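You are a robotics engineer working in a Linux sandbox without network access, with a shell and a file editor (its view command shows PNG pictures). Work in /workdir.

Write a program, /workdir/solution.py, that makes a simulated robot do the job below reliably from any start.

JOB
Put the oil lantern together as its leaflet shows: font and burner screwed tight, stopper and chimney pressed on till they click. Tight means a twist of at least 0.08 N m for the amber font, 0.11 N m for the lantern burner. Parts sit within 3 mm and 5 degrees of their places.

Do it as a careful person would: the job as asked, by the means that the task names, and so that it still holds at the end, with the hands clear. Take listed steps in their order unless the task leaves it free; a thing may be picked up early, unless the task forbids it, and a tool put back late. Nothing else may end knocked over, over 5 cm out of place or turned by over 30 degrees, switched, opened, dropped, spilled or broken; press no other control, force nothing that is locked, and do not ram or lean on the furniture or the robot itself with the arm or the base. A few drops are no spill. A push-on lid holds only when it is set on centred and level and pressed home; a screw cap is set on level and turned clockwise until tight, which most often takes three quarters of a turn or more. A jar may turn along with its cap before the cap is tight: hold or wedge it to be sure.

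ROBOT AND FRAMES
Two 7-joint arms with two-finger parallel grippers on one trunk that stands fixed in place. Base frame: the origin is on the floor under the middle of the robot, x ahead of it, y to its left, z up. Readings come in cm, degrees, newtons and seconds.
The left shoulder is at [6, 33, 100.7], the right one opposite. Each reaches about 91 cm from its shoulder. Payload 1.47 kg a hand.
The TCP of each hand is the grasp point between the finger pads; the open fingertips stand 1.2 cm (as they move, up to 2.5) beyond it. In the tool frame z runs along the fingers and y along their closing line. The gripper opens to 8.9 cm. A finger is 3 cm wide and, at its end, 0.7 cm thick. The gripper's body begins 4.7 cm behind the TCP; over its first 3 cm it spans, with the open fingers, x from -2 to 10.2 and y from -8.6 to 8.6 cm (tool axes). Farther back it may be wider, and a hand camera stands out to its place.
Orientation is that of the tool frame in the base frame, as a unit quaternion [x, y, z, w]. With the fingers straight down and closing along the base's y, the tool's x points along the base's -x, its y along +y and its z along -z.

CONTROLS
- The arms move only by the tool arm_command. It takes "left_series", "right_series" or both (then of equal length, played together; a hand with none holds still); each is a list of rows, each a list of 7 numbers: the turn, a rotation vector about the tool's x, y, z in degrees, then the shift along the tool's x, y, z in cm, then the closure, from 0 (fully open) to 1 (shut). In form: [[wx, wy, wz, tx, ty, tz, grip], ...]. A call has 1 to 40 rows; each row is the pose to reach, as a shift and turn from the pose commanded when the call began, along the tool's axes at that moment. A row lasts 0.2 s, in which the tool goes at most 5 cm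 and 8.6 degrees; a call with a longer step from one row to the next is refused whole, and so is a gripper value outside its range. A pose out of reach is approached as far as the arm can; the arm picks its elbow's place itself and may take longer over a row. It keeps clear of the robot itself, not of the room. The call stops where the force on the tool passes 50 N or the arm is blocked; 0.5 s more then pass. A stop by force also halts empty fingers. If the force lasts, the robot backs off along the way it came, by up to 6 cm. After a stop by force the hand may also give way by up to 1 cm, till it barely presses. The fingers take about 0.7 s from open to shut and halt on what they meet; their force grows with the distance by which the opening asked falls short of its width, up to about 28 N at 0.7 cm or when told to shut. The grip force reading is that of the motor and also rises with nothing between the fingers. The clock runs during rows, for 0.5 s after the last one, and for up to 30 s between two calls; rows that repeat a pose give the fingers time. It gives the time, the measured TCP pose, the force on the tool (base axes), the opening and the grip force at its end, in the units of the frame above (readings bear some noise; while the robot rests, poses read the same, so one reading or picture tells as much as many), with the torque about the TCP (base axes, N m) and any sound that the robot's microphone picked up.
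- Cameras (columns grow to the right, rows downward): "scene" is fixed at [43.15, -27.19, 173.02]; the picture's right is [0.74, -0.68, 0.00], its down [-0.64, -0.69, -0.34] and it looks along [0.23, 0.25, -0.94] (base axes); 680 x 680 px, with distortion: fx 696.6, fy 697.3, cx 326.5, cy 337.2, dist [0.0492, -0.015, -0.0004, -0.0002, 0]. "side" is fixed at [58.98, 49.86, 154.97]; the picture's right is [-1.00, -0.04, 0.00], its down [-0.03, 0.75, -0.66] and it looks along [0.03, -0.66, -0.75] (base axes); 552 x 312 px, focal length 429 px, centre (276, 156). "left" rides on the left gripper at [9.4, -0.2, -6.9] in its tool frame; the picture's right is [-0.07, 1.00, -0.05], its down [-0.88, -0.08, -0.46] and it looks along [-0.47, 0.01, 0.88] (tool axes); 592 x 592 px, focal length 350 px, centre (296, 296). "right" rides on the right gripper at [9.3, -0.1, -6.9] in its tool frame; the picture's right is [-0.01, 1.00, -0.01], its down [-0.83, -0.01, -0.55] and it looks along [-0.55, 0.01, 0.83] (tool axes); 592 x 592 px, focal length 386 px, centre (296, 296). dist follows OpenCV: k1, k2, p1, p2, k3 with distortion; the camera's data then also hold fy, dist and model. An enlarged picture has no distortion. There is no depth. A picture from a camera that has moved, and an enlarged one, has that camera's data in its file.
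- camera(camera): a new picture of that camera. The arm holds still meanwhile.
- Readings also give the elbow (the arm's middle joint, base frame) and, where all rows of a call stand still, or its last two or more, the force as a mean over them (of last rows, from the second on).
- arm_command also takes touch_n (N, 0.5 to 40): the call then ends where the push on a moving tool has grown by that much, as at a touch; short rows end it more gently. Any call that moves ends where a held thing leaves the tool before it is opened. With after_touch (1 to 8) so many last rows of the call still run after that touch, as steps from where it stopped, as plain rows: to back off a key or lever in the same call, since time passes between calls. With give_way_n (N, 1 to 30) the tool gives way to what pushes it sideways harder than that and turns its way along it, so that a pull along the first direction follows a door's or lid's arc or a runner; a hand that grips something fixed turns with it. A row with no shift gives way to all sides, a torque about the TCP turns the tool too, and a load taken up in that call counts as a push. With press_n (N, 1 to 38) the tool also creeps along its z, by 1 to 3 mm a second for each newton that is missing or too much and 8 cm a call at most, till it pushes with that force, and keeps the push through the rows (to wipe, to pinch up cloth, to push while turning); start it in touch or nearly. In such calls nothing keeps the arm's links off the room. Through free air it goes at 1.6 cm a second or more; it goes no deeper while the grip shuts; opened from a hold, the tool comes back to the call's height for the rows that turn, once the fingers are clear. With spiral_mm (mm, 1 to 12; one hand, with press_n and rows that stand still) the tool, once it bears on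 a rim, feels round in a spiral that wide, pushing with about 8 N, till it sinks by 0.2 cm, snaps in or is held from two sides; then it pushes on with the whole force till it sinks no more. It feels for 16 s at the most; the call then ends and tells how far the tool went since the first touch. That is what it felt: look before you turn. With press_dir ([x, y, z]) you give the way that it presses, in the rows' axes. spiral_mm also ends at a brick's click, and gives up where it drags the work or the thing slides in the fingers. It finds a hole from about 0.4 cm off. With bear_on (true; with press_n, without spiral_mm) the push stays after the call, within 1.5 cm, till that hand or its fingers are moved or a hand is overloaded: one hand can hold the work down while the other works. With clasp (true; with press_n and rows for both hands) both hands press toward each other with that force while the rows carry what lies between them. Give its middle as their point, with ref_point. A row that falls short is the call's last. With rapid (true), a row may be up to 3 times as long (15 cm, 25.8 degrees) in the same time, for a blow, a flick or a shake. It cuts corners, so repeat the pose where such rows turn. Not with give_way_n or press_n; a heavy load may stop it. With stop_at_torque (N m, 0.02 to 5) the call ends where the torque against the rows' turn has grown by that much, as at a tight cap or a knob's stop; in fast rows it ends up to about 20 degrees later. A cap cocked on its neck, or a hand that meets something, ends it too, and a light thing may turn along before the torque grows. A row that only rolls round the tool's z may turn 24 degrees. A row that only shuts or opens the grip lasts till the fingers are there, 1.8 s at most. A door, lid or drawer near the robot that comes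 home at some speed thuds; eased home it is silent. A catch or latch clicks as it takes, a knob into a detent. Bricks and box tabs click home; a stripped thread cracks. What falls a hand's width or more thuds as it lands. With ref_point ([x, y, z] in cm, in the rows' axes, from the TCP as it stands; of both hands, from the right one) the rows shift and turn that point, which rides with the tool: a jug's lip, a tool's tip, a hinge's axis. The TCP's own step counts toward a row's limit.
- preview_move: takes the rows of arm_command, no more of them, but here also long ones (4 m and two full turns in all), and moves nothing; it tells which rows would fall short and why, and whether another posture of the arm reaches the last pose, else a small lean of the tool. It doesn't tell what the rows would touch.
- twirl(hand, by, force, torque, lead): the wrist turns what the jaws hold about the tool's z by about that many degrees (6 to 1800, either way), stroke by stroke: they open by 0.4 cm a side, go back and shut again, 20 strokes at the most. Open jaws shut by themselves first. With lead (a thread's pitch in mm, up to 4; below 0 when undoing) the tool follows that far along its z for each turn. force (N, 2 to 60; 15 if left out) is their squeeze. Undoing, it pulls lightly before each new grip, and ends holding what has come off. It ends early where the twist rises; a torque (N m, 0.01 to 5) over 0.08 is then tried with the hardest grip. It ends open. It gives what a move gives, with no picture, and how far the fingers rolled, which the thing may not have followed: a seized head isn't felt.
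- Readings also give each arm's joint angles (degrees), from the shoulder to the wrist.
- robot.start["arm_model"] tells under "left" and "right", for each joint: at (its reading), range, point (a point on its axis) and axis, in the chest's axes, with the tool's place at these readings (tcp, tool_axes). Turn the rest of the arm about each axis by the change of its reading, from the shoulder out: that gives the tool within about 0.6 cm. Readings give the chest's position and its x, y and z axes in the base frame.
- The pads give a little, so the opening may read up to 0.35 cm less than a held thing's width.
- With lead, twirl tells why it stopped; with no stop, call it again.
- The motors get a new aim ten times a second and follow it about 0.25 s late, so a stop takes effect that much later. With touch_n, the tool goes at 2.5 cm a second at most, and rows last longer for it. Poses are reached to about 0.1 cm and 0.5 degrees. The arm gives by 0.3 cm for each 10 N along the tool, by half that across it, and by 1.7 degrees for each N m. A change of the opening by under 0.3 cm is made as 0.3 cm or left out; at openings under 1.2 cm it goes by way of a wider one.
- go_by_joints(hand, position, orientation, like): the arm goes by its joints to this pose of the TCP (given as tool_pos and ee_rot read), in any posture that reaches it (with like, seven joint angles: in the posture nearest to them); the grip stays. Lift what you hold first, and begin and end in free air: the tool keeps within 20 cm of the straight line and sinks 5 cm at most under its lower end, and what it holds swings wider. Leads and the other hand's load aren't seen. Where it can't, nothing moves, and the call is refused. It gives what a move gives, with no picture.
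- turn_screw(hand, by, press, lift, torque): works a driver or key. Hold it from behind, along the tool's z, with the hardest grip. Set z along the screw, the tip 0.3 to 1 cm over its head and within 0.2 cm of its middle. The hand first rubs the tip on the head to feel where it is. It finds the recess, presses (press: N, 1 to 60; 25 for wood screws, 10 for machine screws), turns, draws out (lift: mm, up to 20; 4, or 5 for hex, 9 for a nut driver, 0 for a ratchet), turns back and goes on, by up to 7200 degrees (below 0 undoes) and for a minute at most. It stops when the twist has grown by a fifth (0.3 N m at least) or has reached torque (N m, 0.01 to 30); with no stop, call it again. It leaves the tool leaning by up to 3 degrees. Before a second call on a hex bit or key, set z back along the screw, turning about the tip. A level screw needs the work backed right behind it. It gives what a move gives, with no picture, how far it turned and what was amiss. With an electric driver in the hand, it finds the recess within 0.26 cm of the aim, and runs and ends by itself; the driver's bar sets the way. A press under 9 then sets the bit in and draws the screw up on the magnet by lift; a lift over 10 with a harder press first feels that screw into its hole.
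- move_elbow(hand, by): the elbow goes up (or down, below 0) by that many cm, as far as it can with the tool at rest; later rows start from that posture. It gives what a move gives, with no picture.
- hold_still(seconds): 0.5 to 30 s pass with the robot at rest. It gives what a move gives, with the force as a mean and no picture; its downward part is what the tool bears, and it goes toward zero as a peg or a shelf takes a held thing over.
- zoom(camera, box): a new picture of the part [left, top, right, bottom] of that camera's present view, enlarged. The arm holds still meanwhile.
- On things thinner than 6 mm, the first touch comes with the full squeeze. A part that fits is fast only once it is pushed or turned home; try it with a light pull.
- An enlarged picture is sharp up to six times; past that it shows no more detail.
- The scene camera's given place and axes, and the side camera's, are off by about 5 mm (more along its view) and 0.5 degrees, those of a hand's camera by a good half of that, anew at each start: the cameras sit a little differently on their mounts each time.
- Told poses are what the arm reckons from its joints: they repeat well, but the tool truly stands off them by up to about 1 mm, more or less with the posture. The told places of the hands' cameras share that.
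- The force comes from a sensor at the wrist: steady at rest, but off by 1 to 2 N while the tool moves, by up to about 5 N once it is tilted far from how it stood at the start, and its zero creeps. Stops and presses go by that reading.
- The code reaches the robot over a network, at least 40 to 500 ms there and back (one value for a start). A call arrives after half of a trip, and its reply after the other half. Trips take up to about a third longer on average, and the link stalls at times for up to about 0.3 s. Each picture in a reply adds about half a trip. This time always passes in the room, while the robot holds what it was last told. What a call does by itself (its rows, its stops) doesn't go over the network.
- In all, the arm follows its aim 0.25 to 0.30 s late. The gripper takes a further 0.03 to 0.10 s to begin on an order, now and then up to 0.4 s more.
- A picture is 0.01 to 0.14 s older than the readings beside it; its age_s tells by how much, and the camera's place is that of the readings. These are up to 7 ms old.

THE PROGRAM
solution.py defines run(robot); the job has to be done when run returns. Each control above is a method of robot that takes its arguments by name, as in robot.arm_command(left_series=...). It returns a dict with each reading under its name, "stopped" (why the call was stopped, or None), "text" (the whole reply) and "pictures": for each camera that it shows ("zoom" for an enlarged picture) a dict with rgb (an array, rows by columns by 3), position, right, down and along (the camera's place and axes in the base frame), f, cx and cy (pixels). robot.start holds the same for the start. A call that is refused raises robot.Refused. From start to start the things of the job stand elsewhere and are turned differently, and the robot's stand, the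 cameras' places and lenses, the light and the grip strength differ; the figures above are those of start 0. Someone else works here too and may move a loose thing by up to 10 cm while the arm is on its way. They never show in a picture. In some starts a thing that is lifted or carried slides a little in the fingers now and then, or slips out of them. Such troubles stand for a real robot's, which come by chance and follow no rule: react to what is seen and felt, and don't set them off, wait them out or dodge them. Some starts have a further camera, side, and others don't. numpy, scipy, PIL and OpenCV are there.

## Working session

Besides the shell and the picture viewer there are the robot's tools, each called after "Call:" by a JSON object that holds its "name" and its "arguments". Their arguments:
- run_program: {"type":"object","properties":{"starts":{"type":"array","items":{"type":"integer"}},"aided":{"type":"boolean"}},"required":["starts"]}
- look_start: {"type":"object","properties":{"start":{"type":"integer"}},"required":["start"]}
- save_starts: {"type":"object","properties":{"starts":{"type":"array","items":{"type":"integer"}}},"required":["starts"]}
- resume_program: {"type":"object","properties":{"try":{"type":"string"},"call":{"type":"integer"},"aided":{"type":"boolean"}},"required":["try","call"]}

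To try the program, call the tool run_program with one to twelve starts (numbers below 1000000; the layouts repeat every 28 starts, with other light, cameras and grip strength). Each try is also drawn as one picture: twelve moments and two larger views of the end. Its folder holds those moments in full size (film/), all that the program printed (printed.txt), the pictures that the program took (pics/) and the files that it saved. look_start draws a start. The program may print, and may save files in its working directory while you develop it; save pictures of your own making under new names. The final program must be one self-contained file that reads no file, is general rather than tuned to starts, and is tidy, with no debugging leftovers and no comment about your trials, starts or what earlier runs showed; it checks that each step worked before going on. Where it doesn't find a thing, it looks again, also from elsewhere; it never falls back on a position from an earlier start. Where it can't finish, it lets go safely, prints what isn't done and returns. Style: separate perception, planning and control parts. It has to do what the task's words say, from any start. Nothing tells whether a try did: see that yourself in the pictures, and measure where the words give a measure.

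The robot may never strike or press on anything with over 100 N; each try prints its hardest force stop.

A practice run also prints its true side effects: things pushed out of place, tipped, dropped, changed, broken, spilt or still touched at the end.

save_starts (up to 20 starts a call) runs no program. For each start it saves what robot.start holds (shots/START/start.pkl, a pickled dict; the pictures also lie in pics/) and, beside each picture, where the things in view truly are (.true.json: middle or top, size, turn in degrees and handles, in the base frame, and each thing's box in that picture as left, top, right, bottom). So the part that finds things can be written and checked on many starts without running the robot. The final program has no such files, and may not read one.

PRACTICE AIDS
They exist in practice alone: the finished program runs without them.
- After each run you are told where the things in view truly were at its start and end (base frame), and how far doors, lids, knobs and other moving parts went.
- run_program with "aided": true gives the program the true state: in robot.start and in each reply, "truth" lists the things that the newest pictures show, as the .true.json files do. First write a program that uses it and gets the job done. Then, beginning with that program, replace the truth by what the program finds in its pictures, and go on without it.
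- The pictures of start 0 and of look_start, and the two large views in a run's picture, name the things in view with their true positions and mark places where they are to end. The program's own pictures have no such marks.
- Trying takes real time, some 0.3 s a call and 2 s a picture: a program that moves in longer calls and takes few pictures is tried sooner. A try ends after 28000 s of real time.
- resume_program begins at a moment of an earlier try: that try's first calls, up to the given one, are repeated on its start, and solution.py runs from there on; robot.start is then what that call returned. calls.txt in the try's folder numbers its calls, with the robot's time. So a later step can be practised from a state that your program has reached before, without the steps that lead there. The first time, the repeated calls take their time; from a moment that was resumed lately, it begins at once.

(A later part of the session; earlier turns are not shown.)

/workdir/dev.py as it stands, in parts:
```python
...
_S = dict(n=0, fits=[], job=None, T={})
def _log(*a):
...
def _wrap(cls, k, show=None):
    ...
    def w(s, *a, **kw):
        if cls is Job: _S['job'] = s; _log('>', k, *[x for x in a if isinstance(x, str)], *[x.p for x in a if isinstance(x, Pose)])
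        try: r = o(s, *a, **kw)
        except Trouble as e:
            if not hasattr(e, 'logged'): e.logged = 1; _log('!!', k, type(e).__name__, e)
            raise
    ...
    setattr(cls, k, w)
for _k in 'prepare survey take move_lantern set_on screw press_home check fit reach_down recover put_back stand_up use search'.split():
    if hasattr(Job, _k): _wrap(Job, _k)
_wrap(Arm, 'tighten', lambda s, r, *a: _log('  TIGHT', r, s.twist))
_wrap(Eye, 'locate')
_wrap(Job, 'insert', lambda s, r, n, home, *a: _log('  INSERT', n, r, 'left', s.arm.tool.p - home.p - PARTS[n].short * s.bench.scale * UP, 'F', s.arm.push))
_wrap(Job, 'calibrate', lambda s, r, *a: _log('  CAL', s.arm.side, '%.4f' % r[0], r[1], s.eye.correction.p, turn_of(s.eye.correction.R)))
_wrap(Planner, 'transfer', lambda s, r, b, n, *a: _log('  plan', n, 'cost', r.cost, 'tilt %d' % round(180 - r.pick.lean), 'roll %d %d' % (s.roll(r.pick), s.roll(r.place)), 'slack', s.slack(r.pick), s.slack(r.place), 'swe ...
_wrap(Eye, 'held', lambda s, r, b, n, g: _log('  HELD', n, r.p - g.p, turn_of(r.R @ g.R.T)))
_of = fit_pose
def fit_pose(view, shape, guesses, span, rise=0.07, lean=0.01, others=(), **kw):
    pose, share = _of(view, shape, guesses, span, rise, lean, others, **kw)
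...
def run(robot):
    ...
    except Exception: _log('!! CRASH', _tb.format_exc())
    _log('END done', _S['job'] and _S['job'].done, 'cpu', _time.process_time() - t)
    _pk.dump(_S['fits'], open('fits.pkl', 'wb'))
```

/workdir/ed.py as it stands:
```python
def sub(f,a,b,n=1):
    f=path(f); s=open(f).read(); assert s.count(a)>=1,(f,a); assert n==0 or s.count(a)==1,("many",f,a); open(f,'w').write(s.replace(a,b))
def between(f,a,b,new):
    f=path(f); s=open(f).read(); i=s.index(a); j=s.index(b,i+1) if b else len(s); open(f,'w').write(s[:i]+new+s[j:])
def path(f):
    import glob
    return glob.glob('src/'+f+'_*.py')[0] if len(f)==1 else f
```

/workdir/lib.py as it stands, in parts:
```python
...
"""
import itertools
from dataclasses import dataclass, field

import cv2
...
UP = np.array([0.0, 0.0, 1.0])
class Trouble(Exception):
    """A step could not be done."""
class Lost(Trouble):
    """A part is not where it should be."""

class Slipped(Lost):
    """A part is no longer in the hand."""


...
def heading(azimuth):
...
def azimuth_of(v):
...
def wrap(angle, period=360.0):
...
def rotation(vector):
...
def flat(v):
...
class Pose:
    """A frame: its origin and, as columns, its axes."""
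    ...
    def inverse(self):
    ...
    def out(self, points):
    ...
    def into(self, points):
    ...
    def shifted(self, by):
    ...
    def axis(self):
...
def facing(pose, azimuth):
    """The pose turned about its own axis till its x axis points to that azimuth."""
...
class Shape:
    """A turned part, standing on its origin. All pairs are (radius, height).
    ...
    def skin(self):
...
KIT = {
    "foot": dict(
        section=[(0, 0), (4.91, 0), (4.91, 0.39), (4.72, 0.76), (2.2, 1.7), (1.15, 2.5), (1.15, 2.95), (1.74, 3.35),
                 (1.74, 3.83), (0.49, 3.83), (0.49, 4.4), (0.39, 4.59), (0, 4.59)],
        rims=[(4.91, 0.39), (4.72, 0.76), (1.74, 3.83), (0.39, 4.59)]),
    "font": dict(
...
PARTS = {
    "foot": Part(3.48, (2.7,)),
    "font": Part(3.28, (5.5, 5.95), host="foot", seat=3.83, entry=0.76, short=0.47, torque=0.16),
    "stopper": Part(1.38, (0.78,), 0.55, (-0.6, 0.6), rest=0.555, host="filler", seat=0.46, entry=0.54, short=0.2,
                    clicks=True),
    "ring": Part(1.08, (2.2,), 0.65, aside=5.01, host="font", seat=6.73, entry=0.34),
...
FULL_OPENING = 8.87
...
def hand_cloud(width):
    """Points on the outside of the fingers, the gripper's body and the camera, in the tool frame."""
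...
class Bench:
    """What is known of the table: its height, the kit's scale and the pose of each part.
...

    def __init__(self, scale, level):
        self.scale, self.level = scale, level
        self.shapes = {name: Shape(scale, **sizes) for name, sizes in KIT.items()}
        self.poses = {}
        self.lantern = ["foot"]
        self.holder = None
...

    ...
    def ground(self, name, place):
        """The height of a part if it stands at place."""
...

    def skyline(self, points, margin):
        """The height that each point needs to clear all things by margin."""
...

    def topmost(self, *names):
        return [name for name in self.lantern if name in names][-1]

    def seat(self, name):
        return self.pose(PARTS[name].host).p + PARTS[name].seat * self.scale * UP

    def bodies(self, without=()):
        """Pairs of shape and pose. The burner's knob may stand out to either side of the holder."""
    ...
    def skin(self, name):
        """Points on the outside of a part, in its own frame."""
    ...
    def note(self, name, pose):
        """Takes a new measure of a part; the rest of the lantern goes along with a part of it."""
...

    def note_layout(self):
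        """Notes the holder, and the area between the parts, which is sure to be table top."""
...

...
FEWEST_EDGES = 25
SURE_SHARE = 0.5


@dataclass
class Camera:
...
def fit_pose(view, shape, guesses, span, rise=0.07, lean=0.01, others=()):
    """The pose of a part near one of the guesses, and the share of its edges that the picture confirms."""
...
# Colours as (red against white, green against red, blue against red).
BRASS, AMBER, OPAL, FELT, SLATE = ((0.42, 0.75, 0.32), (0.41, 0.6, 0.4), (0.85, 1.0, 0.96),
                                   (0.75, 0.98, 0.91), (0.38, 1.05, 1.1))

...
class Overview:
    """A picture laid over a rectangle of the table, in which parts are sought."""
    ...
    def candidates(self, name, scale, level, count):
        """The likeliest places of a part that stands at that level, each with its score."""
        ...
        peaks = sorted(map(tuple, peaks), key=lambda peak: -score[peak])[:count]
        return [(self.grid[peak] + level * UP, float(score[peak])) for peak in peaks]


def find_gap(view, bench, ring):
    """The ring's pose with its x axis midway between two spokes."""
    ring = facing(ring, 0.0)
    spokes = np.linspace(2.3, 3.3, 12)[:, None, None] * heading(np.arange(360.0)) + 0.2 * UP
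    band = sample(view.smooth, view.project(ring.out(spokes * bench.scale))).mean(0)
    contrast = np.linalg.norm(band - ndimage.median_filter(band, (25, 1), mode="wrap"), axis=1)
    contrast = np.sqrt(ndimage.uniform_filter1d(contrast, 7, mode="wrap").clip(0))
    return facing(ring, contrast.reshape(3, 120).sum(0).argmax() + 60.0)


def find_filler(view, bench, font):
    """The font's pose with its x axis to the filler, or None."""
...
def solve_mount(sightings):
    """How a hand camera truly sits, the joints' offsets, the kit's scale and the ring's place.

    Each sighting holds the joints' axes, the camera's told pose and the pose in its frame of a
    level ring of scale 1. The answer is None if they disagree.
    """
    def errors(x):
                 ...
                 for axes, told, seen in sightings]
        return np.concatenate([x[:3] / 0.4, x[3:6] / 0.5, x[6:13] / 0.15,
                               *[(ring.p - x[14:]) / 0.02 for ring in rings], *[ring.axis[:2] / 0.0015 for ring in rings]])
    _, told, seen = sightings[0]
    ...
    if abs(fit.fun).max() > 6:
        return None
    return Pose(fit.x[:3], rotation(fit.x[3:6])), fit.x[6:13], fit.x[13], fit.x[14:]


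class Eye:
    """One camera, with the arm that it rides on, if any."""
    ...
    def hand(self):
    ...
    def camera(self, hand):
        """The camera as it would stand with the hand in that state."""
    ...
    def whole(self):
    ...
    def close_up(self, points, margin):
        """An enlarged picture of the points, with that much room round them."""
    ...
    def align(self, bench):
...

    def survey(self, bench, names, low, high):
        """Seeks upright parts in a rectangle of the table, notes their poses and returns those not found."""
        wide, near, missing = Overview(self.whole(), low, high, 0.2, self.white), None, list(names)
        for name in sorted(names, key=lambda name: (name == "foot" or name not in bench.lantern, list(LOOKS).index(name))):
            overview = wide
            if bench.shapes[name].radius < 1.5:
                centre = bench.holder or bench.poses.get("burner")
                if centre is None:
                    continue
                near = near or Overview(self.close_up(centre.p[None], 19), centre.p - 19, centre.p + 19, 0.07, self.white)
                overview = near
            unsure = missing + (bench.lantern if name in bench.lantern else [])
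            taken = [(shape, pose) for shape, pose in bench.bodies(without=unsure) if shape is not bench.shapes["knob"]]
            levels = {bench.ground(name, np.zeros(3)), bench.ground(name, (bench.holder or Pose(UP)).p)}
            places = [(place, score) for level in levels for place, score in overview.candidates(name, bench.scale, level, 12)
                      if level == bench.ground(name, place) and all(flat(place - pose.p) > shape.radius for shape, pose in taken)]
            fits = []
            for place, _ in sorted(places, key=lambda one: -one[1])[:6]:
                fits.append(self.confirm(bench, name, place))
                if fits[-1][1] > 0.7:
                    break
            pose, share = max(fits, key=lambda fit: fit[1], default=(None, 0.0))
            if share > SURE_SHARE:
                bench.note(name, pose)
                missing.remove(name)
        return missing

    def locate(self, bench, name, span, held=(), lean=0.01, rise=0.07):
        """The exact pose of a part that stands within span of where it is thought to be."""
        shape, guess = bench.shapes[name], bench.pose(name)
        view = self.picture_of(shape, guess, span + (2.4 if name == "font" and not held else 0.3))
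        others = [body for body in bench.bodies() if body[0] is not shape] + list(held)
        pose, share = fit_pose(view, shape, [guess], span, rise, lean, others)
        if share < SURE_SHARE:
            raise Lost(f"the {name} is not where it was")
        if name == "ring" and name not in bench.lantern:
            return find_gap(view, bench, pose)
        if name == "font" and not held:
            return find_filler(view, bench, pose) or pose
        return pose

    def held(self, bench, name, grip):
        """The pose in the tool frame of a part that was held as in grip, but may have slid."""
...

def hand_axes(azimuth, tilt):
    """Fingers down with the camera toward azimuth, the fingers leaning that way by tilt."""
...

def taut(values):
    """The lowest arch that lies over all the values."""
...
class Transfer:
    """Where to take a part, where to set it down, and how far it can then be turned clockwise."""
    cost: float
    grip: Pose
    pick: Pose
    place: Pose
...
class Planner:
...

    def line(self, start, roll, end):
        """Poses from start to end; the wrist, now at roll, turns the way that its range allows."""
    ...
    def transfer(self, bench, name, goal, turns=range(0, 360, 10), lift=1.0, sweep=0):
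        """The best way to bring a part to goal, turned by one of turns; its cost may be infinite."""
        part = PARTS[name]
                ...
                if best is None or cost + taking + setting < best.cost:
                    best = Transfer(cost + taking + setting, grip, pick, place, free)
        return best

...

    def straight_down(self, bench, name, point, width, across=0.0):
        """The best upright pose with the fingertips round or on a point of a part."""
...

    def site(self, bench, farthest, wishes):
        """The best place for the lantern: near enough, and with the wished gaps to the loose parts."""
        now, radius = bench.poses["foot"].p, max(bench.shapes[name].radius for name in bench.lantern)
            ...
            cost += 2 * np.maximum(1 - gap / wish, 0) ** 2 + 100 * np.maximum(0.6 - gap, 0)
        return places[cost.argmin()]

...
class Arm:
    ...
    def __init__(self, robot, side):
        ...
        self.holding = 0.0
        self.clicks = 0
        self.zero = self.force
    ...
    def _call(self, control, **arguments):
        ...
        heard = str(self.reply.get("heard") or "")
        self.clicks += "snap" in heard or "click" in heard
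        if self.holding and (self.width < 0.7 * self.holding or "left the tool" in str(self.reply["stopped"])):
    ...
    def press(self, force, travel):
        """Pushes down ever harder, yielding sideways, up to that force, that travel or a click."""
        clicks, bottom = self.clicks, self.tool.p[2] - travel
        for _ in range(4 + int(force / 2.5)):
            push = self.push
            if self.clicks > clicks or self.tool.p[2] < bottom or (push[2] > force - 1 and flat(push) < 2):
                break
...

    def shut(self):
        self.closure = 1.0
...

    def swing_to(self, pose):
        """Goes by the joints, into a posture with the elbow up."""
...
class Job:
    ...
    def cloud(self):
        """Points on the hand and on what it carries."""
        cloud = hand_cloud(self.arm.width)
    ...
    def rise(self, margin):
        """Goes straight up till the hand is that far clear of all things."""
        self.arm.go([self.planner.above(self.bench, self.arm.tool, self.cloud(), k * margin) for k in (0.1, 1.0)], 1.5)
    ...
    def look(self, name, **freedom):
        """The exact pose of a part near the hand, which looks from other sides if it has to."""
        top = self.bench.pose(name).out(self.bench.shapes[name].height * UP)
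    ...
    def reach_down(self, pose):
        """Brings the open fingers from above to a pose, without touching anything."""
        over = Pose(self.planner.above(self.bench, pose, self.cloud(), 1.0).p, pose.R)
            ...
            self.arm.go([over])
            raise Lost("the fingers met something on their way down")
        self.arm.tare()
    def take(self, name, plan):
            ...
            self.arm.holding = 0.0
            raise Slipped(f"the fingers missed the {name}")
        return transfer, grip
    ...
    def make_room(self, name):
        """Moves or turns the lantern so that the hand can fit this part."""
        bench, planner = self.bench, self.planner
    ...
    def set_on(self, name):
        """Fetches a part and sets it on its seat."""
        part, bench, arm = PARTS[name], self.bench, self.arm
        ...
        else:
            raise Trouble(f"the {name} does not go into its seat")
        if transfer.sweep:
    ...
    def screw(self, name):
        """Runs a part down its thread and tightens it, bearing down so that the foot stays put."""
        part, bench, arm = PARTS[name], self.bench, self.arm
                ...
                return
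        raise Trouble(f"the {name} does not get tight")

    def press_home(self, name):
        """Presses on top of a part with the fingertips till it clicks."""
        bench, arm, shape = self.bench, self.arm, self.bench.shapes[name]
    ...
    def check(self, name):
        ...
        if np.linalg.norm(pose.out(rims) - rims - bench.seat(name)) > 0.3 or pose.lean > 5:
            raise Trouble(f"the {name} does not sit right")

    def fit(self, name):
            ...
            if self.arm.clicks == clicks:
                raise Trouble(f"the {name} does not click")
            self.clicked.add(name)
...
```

```bash
cd /workdir && cp -r src src_022 && python3 - <<'E'
from ed import *
# ---------- models
sub('b','''    def topmost(self, *names):
        return [name for name in self.lantern if name in names][-1]
''','''    def topmost(self, *names):
        return [name for name in self.lantern if name in names][-1]

    def things(self):
        """The part by which the lantern shows from above, and the loose parts."""
        return [self.topmost("foot", "font", "ring", "shade"), *(name for name in PARTS if name not in self.lantern)]
''')
sub('b','''    def note_layout(self):''','''    def note_set_on(self, name, pose):
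        self.poses[name] = facing(Pose(pose.p), azimuth_of(pose.R[:, 0]))
        self.lantern.append(name)

    def note_layout(self):''')
sub('d','''BRASS, AMBER, OPAL, FELT, SLATE = ((0.42, 0.75, 0.32), (0.41, 0.6, 0.4), (0.85, 1.0, 0.96),
                                   (0.75, 0.98, 0.91), (0.38, 1.05, 1.1))''','''BRASS, AMBER, OPAL, FELT = (0.42, 0.75, 0.32), (0.41, 0.6, 0.4), (0.85, 1.0, 0.96), (0.75, 0.98, 0.91)''')
sub('d','''        return [(self.grid[peak] + level * UP, float(score[peak])) for peak in peaks]
''','''        return [(self.grid[peak] + level * UP, float(score[peak])) for peak in peaks]

    def places(self, bench, name, unsure):
        """Where a part may stand, the likeliest first; only the unsure parts leave their places free."""
        unsure = [*unsure, *(bench.lantern if name in bench.lantern else [name])]
        taken = [(bench.shapes[other], pose) for other, pose in bench.poses.items() if other not in unsure]
        found = [(place, score) for level in bench.levels(name)
                 for place, score in self.candidates(name, bench.scale, level, 12)
                 if level == bench.ground(name, place)
                 and all(flat(place - pose.p) > shape.radius for shape, pose in taken)]
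        return [place for place, _ in sorted(found, key=lambda one: -one[1])]
''')
sub('b','''    def skyline(self''','''    def levels(self, name):
        """The heights at which a part may stand: off the holder and on it."""
        return {self.ground(name, place) for place in (np.zeros(3), (self.holder or Pose(UP)).p)}

    def skyline(self''')
# ---------- eyes
between('e','    def survey(','    def held(','''    def survey(self, bench, names, low, high):
        """Seeks upright parts in a rectangle of the table, notes their poses and returns those not found."""
        wide, near, missing = Overview(self.whole(), low, high, 0.2, self.white), None, list(names)
        for name in sorted((name for name in LOOKS if name in names), key=lambda name: name not in bench.lantern[1:]):
            overview = wide
            if bench.shapes[name].radius < SMALL:
                centre = Pose((low + high) / 2) if self.arm else bench.holder or bench.poses.get("burner")
                if centre is None:
                    continue
                overview = near = near or Overview(self.close_up(centre.p[None], 19), centre.p - 19, centre.p + 19,
                                                   0.07, self.white)
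            fits = []
            for place in overview.places(bench, name, missing)[:6]:
                fits.append(self.confirm(bench, name, place))
                if fits[-1][1] > CLEAR_SHARE:
                    break
            pose, share = max(fits, key=lambda fit: fit[1], default=(None, 0.0))
            if share > SURE_SHARE:
                bench.note(name, pose)
                missing.remove(name)
        return missing

    def glance(self, bench):
        """Notes the larger things that show at a new place; hidden ones are taken to stand where they did."""
        view = self.whole()
        for name in bench.things():
            if name in bench.poses and bench.shapes[name].radius > SMALL:
                old = bench.poses[name].p
                for place in Overview(view, old - 18, old + 18, 0.2, self.white).places(bench, name, [])[:1]:
                    if 1.5 < flat(place - old) < 12:
                        pose, share = self.confirm(bench, name, place)
                        if share > SURE_SHARE:
                            bench.note(name, pose)

    def locate(self, bench, name, span, held=(), lean=0.01, rise=0.07, with_filler=False):
        """The exact pose of a part that stands within span of where it is thought to be."""
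        shape, guess = bench.shapes[name], bench.pose(name)
        view = self.picture_of(shape, guess, span + (2.4 if name == "font" and not held else 0.3))
        others = [body for body in bench.bodies() if body[0] is not shape] + list(held)
        pose, share = fit_pose(view, shape, [guess], span, rise, lean, others)
        if share < SURE_SHARE:
            raise Lost(f"the {name} is not where it was")
        if name == "ring" and name not in bench.lantern:
            return find_gap(view, bench, pose)
        turned = find_filler(view, bench, pose) if name == "font" and not held else None
        if with_filler and not turned:
            raise Lost("the font's filler is not to be seen")
        return turned or pose

''')
sub('c','''SURE_SHARE = 0.5
''','''SURE_SHARE = 0.5
CLEAR_SHARE = 0.7
SMALL = 1.5
''')
# ---------- planner
sub('f','''    def line(self, start, roll, end):''','''    def aloft(self, bench, tool, cloud):
        """The pose raised till it clears any loose part, wherever that may stand by now."""
        return self.above(bench, tool.shifted(max(0.0, bench.level + 19 - tool.p[2]) * UP), cloud)

    def line(self, start, roll, end):''')
sub('f','''def taut(values):''','''def lookouts(level, near):
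    """Places spread over the table, those nearest to near first."""
    places = [np.array([x, y, level]) for x in (54, 74) for y in range(-40, 41, 20)]
    return sorted(places, key=lambda place: flat(place - near))


def taut(values):''')
# ---------- control
sub('g','self.clicks = 0','self.clicked = False')
sub('g','''self.clicks += "snap" in heard''','''self.clicked |= "snap" in heard''')
sub('g','''        clicks, bottom = self.clicks, self.tool.p[2] - travel
''','''        bottom = self.tool.p[2] - travel
''')
sub('g','if self.clicks > clicks or','if self.clicked or')
E
cat > src/h_job.py <<'E'


# ----------------------------------------------------------------------------------------
# The job
# ----------------------------------------------------------------------------------------

class Job:
    """Fits the parts with the hand that is nearer to them, while the other one keeps out of the way."""
    LOW, HIGH = np.array([30.0, -75.0, 62.0]), np.array([100.0, 75.0, 86.0])
    ATTEMPTS = 5

    def __init__(self, robot):
        arms = [Arm(robot, side) for side in ("left", "right")]
        self.hands = [(arm, Eye(robot, arm.side, arm), Planner(arm.shoulder)) for arm in arms]
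        self.arm, self.eye, self.planner = self.hands[0]
        self.scene = Eye(robot, "scene")
        self.bench = None
        self.taken = {}     # where the parts in the hand stood
        self.origin = None  # the tool's pose when it took them
        self.load = None    # points on them, in the tool frame
        self.to_do = [name for name, part in PARTS.items() if part.host]

    # Moving about

    def cloud(self):
        """Points on the hand and on what it carries."""
        cloud = hand_cloud(self.arm.width)
        return np.vstack([cloud, self.load]) if self.arm.holding else cloud

    def roll(self):
        return self.arm.wrist + wrap(self.planner.roll(self.arm.tool) - self.arm.wrist)

    def go_straight(self, pose):
        self.arm.go(self.planner.line(self.arm.tool, self.roll(), pose))

    def travel(self, *poses, margin=1.4):
        """Goes through the poses. A load is carried slowly and low, so that a fall does it little harm."""
        loaded, path, roll = bool(self.arm.holding), [self.arm.tool], self.roll()
        for pose in poses:
            path += self.planner.route(self.bench, path[-1], roll, pose, self.cloud(), margin, loaded)
            roll = self.planner.roll(pose)
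        self.arm.go(path, 2.2 if loaded else 3.5)

    def cross_to(self, pose):
        """Brings the empty hand high over the table to a pose, or as near above it as things allow."""
        high = [self.planner.aloft(self.bench, tool, self.cloud()) for tool in (self.arm.tool, pose)]
        self.travel(*high, self.planner.above(self.bench, pose, self.cloud()))

    def rise(self, margin):
        """Goes straight up till the hand is that far clear of all things."""
        self.arm.go([self.planner.above(self.bench, self.arm.tool, self.cloud(), k * margin) for k in (0.1, 1.0)], 1.5)

    def park(self):
        if flat(self.arm.tool.p - self.planner.rest().p) > 2:
            self.travel(self.planner.aloft(self.bench, self.arm.tool, self.cloud()))
            self.travel(self.planner.rest(), margin=3.0)

    # Finding things

    def ring_guesses(self):
        """Where to seek the ring: where the scene camera shows it, and then all over the table."""
        for _ in range(3):
            yield self.scene.spot_ring(self.LOW, self.HIGH, np.arange(self.LOW[2], self.HIGH[2] + 1, 3))
        middle = (self.LOW + self.HIGH) / 2
        yield from lookouts(middle[2], middle)

    def get_bearings(self):
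        """Clears the scene camera's view, and learns from the shade ring how the cameras and the table stand."""
        for arm, _, planner in self.hands:
            arm.shift(max(0.0, planner.rest().p[2] - arm.tool.p[2]) * UP, 3.5)
            arm.swing_to(planner.rest())
        for guess in self.ring_guesses():
            self.arm, self.eye, self.planner = min(self.hands, key=lambda hand: flat(guess - hand[0].shoulder))
            with suppress(Lost):
                self.bench = self.calibrate(guess)
            self.go_straight(self.planner.rest())
            if self.bench:
                with suppress(Lost):
                    self.scene.align(self.bench)
                return
        raise Lost("the shade ring is not to be found")

    def calibrate(self, guess):
        """Looks at the ring from all round to learn how the hand's camera sits, the kit's size and the table's height."""
        shape, sightings = Shape(1.0, **KIT["ring"]), []
        self.go_straight(self.planner.looking_at(guess, 30))
        ring = self.eye.spot_ring(guess - 18, guess + 18, guess[2] + np.arange(-8, 9))
        ring = self.eye.sight_ring(shape, ring, 2.2, 0.06)[1].p
        for pose in self.planner.calibration_poses(ring):
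            self.go_straight(pose)
            view, seen = self.eye.sight_ring(shape, ring, 2.2, 0.06)
            sightings.append((self.arm.axes, view.told, view.pose.inverse() @ seen))
        self.eye.correction, self.arm.offsets, scale, ring = solve_mount(sightings)
        return Bench(scale, Pose(ring))

    def survey(self):
        """Finds the lantern and all loose parts; the hand goes looking for what the scene camera misses."""
        bench = self.bench
        self.park()
        missing = self.scene.survey(bench, bench.things(), self.LOW, self.HIGH)
        last_seen = [bench.poses[name].p for name in missing if name in bench.poses]
        for place in last_seen + lookouts(bench.level, bench.poses["ring"].p):
            if missing:
                self.cross_to(self.planner.looking_at(place, 27))
                missing = self.eye.survey(bench, missing, place - 22, place + 22)
        if missing:
            raise Lost("not found upright: " + ", ".join(missing))

    def face(self, name, roll=0):
        top = self.bench.pose(name).out(self.bench.shapes[name].height * UP)
        self.cross_to(self.planner.looking_at(top, max(10.0, self.bench.level + 19 - top[2]), roll=roll))

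    def look(self, name, **options):
        """The exact pose of a part near the hand, which looks from other sides if it has to."""
        for roll in (0, -80, 80):
            with suppress(Lost):
                return self.eye.locate(self.bench, name, 1.0, **options)
            self.face(name, roll)
        return self.eye.locate(self.bench, name, 2.0, **options)

    # Handling parts

    def reach_down(self, pose):
        """Brings the open fingers from above to a pose, without touching anything."""
        over = Pose(self.planner.above(self.bench, pose, self.cloud(), 1.0).p, pose.R)
        self.travel(over, margin=1.0)
        self.arm.settle(over)
        if self.arm.lower(self.arm.tool.p[2] - pose.p[2], 0.45, touch=5.0):
            self.arm.go([over])
            raise Trouble("the fingers met something on their way down")
        self.arm.tare()

    def take(self, names, plan):
        """Grips the last of these parts, which hang together, as plan() tells; returns that plan and the true grip."""
        name, part, bench, arm = names[-1], PARTS[names[-1]], self.bench, self.arm
        arm.open(part.width * bench.scale + 2 * part.room)
        self.scene.glance(bench)
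        self.cross_to(plan().pick)
        bench.note(name, self.look(name))
        self.scene.glance(bench)
        transfer = plan()
        self.reach_down(transfer.pick)
        self.origin = arm.tool
        if not arm.grip(part.width * bench.scale):
            raise Trouble(f"the fingers missed the {name}")
        self.taken = {one: bench.poses.pop(one) for one in names}
        self.load = np.vstack([self.origin.into(pose.out(bench.skin(one) - 0.15 * part.aside * UP))
                               for one, pose in self.taken.items()])
        return transfer, self.origin.inverse() @ self.taken[name]

    def let_go(self, room):
        self.taken = {}
        self.arm.open(min(self.arm.width + 2 * room, FULL_OPENING))
        self.rise(1.5)

    def put_back(self):
        """Sets what the hand carries down where it was taken, and gets the hand clear."""
        arm = self.arm
        if arm.holding and self.taken:
            with suppress(Slipped):
                self.travel(self.origin.shifted(1.2 * UP))
                arm.settle(self.origin.shifted(1.2 * UP))
                arm.lower(1.3, 0.1)
        self.bench.poses.update(self.taken)
        self.let_go(0.5 * (arm.closure == 1))

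    def move_lantern(self, goal, turns=range(0, 360, 10)):
        """Carries the lantern by its topmost part, just over the table; goal is for that part."""
        bench, arm = self.bench, self.arm
        name = bench.lantern[-1]
        transfer, grip = self.take(bench.lantern, lambda: self.planner.transfer(bench, name, goal, turns))
        arm.shift(0.9 * UP, 0.5)
        self.travel(set_upright(transfer.place, grip, goal.p).shifted(0.7 * UP), margin=0.5)
        arm.lower(1.5, 0.12)
        arm.press(1.0, 1.0)
        motion, centre = arm.tool @ self.origin.inverse(), self.taken[name].p
        turn, shift = rotation(azimuth_of(motion.R[:, 0]) * UP), (motion.out(centre) - centre) * [1, 1, 0]
        bench.poses.update({one: pose.turned(turn, centre).shifted(shift) for one, pose in self.taken.items()})
        self.let_go(PARTS[name].room)

    def make_room(self, name):
        """Moves or turns the lantern so that the hand can fit this part."""
        bench, planner = self.bench, self.planner
        if name == "stopper":
            self.face("font")
            bench.note("font", self.look("font", with_filler=True))
            font = bench.poses["font"]
            if abs(wrap(azimuth_of(font.R[:, 0]) - planner.outward(font.p))) > 80:
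                self.move_lantern(facing(font, planner.outward(font.p)), range(-40, 41, 10))
        elif name in SITES:
            shift = planner.site(bench, *SITES[name]) - bench.poses["foot"].p
            if flat(shift) > 0:
                self.move_lantern(bench.poses[bench.lantern[-1]].shifted(shift))

    def set_on(self, name):
        """Fetches a part and sets it on its seat."""
        part, bench, arm = PARTS[name], self.bench, self.arm
        shape = bench.shapes[name]
        transfer, grip = self.take([name], lambda: self.planner.fitting(bench, name))
        arm.shift(1.0 * UP, 0.6)
        for attempt, aside in enumerate((0, 0, 30, -30, 0)):
            place = set_upright(transfer.place, grip, bench.seat(name)).turned(rotation(aside * UP), bench.seat(name))
            self.travel(self.planner.viewpoint(bench, part.host, place, self.cloud(),
                                               lambda tool: self.eye.camera((tool, arm.width)), (shape, grip)))
            try:
                grip = self.eye.held(bench, name, grip)
                self.load = grip.out(bench.skin(name))
                host = self.eye.locate(bench, part.host, 0.8 + 0.3 * attempt, held=[(shape, arm.tool @ grip)])
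            except Lost:
                continue
            bench.note(part.host, host)
            if self.insert(name, set_upright(transfer.place, grip, bench.seat(name)), feel=attempt > 1):
                break
        else:
            raise Trouble(f"the {name} does not go into its seat")
        pose = Pose(bench.seat(name) + part.short * bench.scale * UP, (arm.tool @ grip).R)
        if arm.holding:
            with suppress(Slipped):
                if transfer.sweep:
                    arm.turn(bench.seat(name), transfer.sweep, 5, 5)
                if part.clicks:
                    arm.press(10, 0.25)
                arm.unload(2.0)
                pose = arm.tool @ grip
        bench.note_set_on(name, pose)
        self.let_go(part.room)

    def insert(self, name, home, feel):
        """Lowers the held part toward the tool pose home, and tells whether it went or dropped in."""
        part, arm = PARTS[name], self.arm
        entry, short = part.entry * self.bench.scale, part.short * self.bench.scale

        def is_in():
            return arm.tool.p[2] - home.p[2] - short < min(0.25, (entry - short) / 2)
        over = home.shifted((entry + 0.3) * UP)
        self.travel(over)
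        with suppress(Slipped):
            arm.settle(over)
            arm.tare()
            arm.lower(entry + 0.3 - short + 0.15, 0.07)
            if not is_in():
                arm.press(5, entry)
            if not is_in() and feel:
                arm.feel_in()
            if not is_in() and arm.push[2] < 3:
                arm.lower(arm.tool.p[2] - home.p[2] - short + 0.1, 0.07)
            if not is_in():
                arm.unload()
                return False
        return True

    def screw(self, name):
        """Runs a part down its thread and tightens it, bearing down so that the foot stays put."""
        part, bench, arm = PARTS[name], self.bench, self.arm
        width = part.width * bench.scale
        for _ in range(6):
            arm.open(width + 2 * part.room)
            pose = self.look(name, lean=2.0, rise=0.3)
            tips = pose.out((part.tips[-1] + 0.1) * bench.scale * UP)
            bench.note(name, Pose(tips, pose.R))
            self.reach_down(self.planner.straight_down(bench, name, tips, width))
            height, tight = arm.tool.p[2], False
            if arm.twirl(800, 0.08):
                arm.go([arm.tool.turned(rotation(-k * self.roll() * UP), arm.tool.p) for k in (0.5, 1.0)])
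                arm.tare()
                tight = arm.grip(width) and arm.tighten(part.torque, 12)
                arm.unload()
            bench.poses[name].p[2] = max(pose.p[2] + arm.tool.p[2] - height, bench.seat(name)[2])
            arm.open(width + 2 * part.room)
            self.rise(1.5)
            if tight:
                return
        raise Trouble(f"the {name} does not get tight")

    def press_home(self, name):
        """Presses on top of a part with the fingertips till it clicks."""
        bench, arm, shape = self.bench, self.arm, self.bench.shapes[name]
        width = 2.0 * bench.scale if name == "chimney" else 0.0
        pose = self.look(name, lean=3.0, rise=0.2)
        top = self.planner.straight_down(bench, name, pose.out(shape.height * UP), width, PARTS[name].across[0])
        arm.open(width)
        self.travel(top.shifted(0.4 * UP))
        arm.settle(top.shifted(0.4 * UP))
        arm.tare()
        arm.lower(0.8, 0.08)
        arm.press(42, 0.6)
        arm.unload()
        self.rise(1.5)
        self.let_go(1.3)
        if not arm.clicked:
            raise Trouble(f"the {name} does not click")

    def check(self, name):
        """Makes sure by sight that a part sits within 3 mm and 5 degrees of its place."""
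        bench = self.bench
        pose = self.look(name, lean=2.0, rise=0.3)
        rims = bench.shapes[name].rims[:, 1].mean() * UP
        if PARTS[name].torque:
            bench.poses[name] = Pose(bench.seat(name))
            bench.note(name, Pose(pose.out(rims), pose.R))
        if np.linalg.norm(pose.out(rims) - rims - bench.seat(name)) > 0.3 or pose.lean > 5:
            raise Trouble(f"the {name} does not sit right")

    # The whole

    def fit(self, name):
        if name not in self.bench.lantern:
            self.arm.clicked = False
            self.make_room(name)
            self.set_on(name)
        if PARTS[name].torque:
            self.screw(name)
        if PARTS[name].clicks and not self.arm.clicked:
            self.press_home(name)
        self.check(name)

    def persist(self, name):
        """Fits a part; after a mishap it lets go, finds all things anew and tries again."""
        for attempt in range(self.ATTEMPTS):
            try:
                if attempt:
                    self.put_back()
                    self.survey()
                return self.fit(name)
            except Trouble:
                if attempt == self.ATTEMPTS - 1:
                    raise

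    def run(self):
        try:
            self.get_bearings()
            self.survey()
            self.bench.note_layout()
            while self.to_do:
                self.persist(self.to_do[0])
                self.to_do.pop(0)
        except Exception as trouble:
            print(f"Not done: {trouble}. Still to be fitted: {', '.join(self.to_do)}.")
        if self.bench:
            with suppress(Trouble):
                self.put_back()
                self.park()


def run(robot):
    Job(robot).run()
E
python3 - <<'E'
import sys; sys.path.insert(0,'/workdir')
from ed import *
sub('a','import itertools\n','import itertools\nfrom contextlib import suppress\n')
sub('a','class Slipped(Lost):','class Slipped(Trouble):')
sub('b','''    def __init__(self, scale, level):
        self.scale, self.level = scale, level''','''    def __init__(self, scale, ring):
        self.scale, self.level = scale, ring.p[2]''')
sub('b','''        self.poses = {}
''','''        self.poses = {"ring": ring}
''')
sub('e','''    level ring of scale 1. The answer is None if they disagree.''','''    level ring of scale 1.''')
sub('e','''        return None
    return Pose(fit.x[:3]''','''        raise Lost("the sightings of the shade ring disagree")
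    return Pose(fit.x[:3]''')
between('g','    def shut(self):','    def swing_to','''    def grip(self, width):
        """Shuts the fingers, and tells whether they hold something of that width."""
        self.closure = 1.0
        self._play([self.tool] * 3, self.tool)
        self.holding = self.width if abs(self.width - width) < 0.4 else 0.0
        return bool(self.holding)

''')
sub('f','''turned by one of turns; its cost may be infinite."""''','''turned by one of turns."""''')
sub('f','''                    best = Transfer(cost + taking + setting, grip, pick, place, free)
        return best''','''                    best = Transfer(cost + taking + setting, pick, place, free)
        if np.isinf(best.cost):
            raise Trouble(f"there is no way to take the {name} and set it down")
        return best''')
sub('f','''    cost: float
    grip: Pose
''','''    cost: float
''')
sub('f','''def hand_axes(''','''# Before these parts the lantern is moved if need be: how far from the shoulder it should
# stand at most, and the gaps wished between it and loose parts.
SITES = {"font": (66, {"chimney": 3}), "wick": (61, {"wick": 7, "spreader": 7, "chimney": 5, "shade": 4})}


def hand_axes(''')
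sub('dev.py',"'prepare survey take","'get_bearings survey face take")
sub('dev.py',"*[x for x in a if isinstance(x, str)],","*[x for x in a if isinstance(x, str)], *[x[-1] for x in a if isinstance(x, list)],")
sub('dev.py',"'%.4f' % r[0], r[1], s.eye","'%.4f' % r.scale, r.poses['ring'].p, s.eye")
sub('dev.py',"_S['job'] and _S['job'].done","[n for n in list(PARTS)[1:] if n not in _S['job'].to_do]")
sub('dev.py',"except Trouble as e:\n            if not hasattr(e, 'logged'): e.logged = 1; _log('!!', k, type(e).__name__, e)","except Exception as e:\n            if not hasattr(e, 'logged'): e.logged = 1; _log('!!', k, type(e).__name__, e, '' if isinstance(e, Trouble) else _tb.format_exc())")
sub('dev.py',"_wrap(Eye, 'locate')","""_wrap(Eye, 'locate')
_og = Eye.glance
def _gl(s, b):
    o = dict(b.poses); n = _S['n']; _og(s, b)
    for k in o:
        if flat(o[k].p - b.poses[k].p) > 0: _log('!! GLANCE', k, o[k].p, b.poses[k].p)
Eye.glance = _gl""")
E
./build; awk 'length>120' lib.py
```

```text
                               *[(ring.p - x[14:]) / 0.02 for ring in rings], *[ring.axis[:2] / 0.0015 for ring in rings]])
        poses = [self.above(bench, tool.shifted(-back * heading(azimuth_of(tool.R[:, 0]))), cloud) for back in range(13)]
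        """Looks at the ring from all round to learn how the hand's camera sits, the kit's size and the table's height."""
```

```bash
cd /workdir && python3 - <<'E'
from ed import *
sub('g','''        bottom = self.tool.p[2] - travel
''','''        clicked, bottom = self.clicked, self.tool.p[2] - travel
''')
sub('g','if self.clicked or','if self.clicked != clicked or')
sub('f','''    cost: float
''','''    cost: float
    goal: Pose
''')
sub('f','Transfer(cost + taking + setting, pick','Transfer(cost + taking + setting, goal, pick')
sub('f','''"""Where to take a part, where to set it down, and how far it can then be turned clockwise."""''','''"""The tool poses that bring a part to its goal, and how far it can then be turned clockwise."""''')
sub('f','''        poses = [self.above(bench, tool.shifted(-back * heading(azimuth_of(tool.R[:, 0]))), cloud) for back in range(13)]
''','''        ahead = heading(azimuth_of(tool.R[:, 0]))
        poses = [self.above(bench, tool.shifted(-back * ahead), cloud) for back in range(13)]
''')
sub('f','''    def straight_down(''','''    def moving(self, bench, before):
        """The transfer of the lantern that makes room for fitting the next part."""
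        top = bench.poses[bench.lantern[-1]]
        if before == "stopper":
            return self.transfer(bench, "font", facing(top, self.outward(top.p)), range(-40, 41, 10))
        return self.transfer(bench, bench.lantern[-1], top.shifted(self.way_to_site(bench, *SITES[before])))

    def must_move(self, bench, before):
        """Whether the lantern has to be moved, or turned with its filler away from the arm, for the next part."""
        if before == "stopper":
            font = bench.poses["font"]
            return abs(wrap(azimuth_of(font.R[:, 0]) - self.outward(font.p))) > 80
        return before in SITES and self.way_to_site(bench, *SITES[before]).any()

    def straight_down(''')
sub('f','''    def site(self, bench, farthest, wishes):
        """The best place for the lantern: near enough, and with the wished gaps to the loose parts."""''','''    def way_to_site(self, bench, farthest, wishes):
        """The shift to the best place for the lantern: near enough, with the wished gaps to the loose parts."""''')
sub('f','return places[cost.argmin()]','return places[cost.argmin()] - now')
sub('e','''        return np.concatenate([x[:3] / 0.4, x[3:6] / 0.5, x[6:13] / 0.15,
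                               *[(ring.p - x[14:]) / 0.02 for ring in rings], *[ring.axis[:2] / 0.0015 for ring in rings]])''','''        return np.concatenate([x[:3] / 0.4, x[3:6] / 0.5, x[6:13] / 0.15,
                               *[np.r_[(ring.p - x[14:]) / 0.02, ring.axis[:2] / 0.0015] for ring in rings]])''')
between('h','        for guess in self.ring_guesses():','        shape, sightings','''        for count, guess in enumerate(self.ring_guesses()):
            self.arm, self.eye, self.planner = min(self.hands, key=lambda hand: flat(guess - hand[0].shoulder))
            self.bench = None
            with suppress(Lost):
                self.bench = self.calibrate(guess)
                self.park()
                return self.scene.align(self.bench)
            if self.bench and count:
                return None
            self.go_straight(self.planner.rest())
        raise Lost("the shade ring is not to be found")

    def calibrate(self, guess):
        """Looks at the ring from all round, which tells how the camera sits, the kit's size and the table's height."""
''')
sub('h','''                self.park()
                return self.scene.align(self.bench)
            if self.bench and count:
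                return None
''','''                self.park()
                self.scene.align(self.bench)
                return
            if self.bench and count:
                return
''')
sub('h','''            if missing:
                self.cross_to(self.planner.looking_at(place, 27))
''','''            pose = self.planner.aloft(bench, self.planner.looking_at(place, 27), self.cloud())
            if missing and self.planner.slack(pose) > 0.5:
                self.cross_to(pose)
''')
between('h','    def move_lantern(','        arm.lower(1.5, 0.12)','''    def move_lantern(self, before):
        """Makes room for the next part: carries the lantern by its topmost part, just over the table."""
        name, bench, arm = self.bench.lantern[-1], self.bench, self.arm
        transfer, grip = self.take(bench.lantern, lambda: self.planner.moving(bench, before))
        arm.shift(0.9 * UP, 0.5)
        self.travel(set_upright(transfer.place, grip, transfer.goal.p).shifted(0.7 * UP), margin=0.5)
''')
between('h','    def make_room(','    def set_on(','')
between('h','    def check(','    def persist(','''    def check(self, name):
        """Makes sure by sight that a part sits within 3 mm and 5 degrees; a loose one that doesn't is set on anew."""
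        part, bench = PARTS[name], self.bench
        pose = self.look(name, lean=2.0, rise=0.3)
        rims = bench.shapes[name].rims[:, 1].mean() * UP
        if part.torque:
            bench.poses[name] = Pose(bench.seat(name))
            bench.note(name, Pose(pose.out(rims), pose.R))
        if np.linalg.norm(pose.out(rims) - rims - bench.seat(name)) > 0.3 or pose.lean > 5:
            if not part.torque and not part.clicks:
                bench.lantern.remove(name)
                bench.note(name, pose)
                self.set_on(name)
            raise Trouble(f"the {name} does not sit right")

    # The whole

    def fit(self, name):
        bench = self.bench
        if name in bench.lantern:
            self.face(name)
        else:
            if name == "stopper":
                self.face("font")
                bench.note("font", self.look("font", with_filler=True))
            if self.planner.must_move(bench, name):
                self.move_lantern(name)
            self.arm.clicked = False
            self.set_on(name)
        if PARTS[name].torque:
            self.screw(name)
        if PARTS[name].clicks and not self.arm.clicked:
            self.press_home(name)
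        self.check(name)

''')
E
./build; awk 'length>120' lib.py; python3 -m pyflakes lib.py 2>&1 | head
```

```text
python3.13: No module named pyflakes
```

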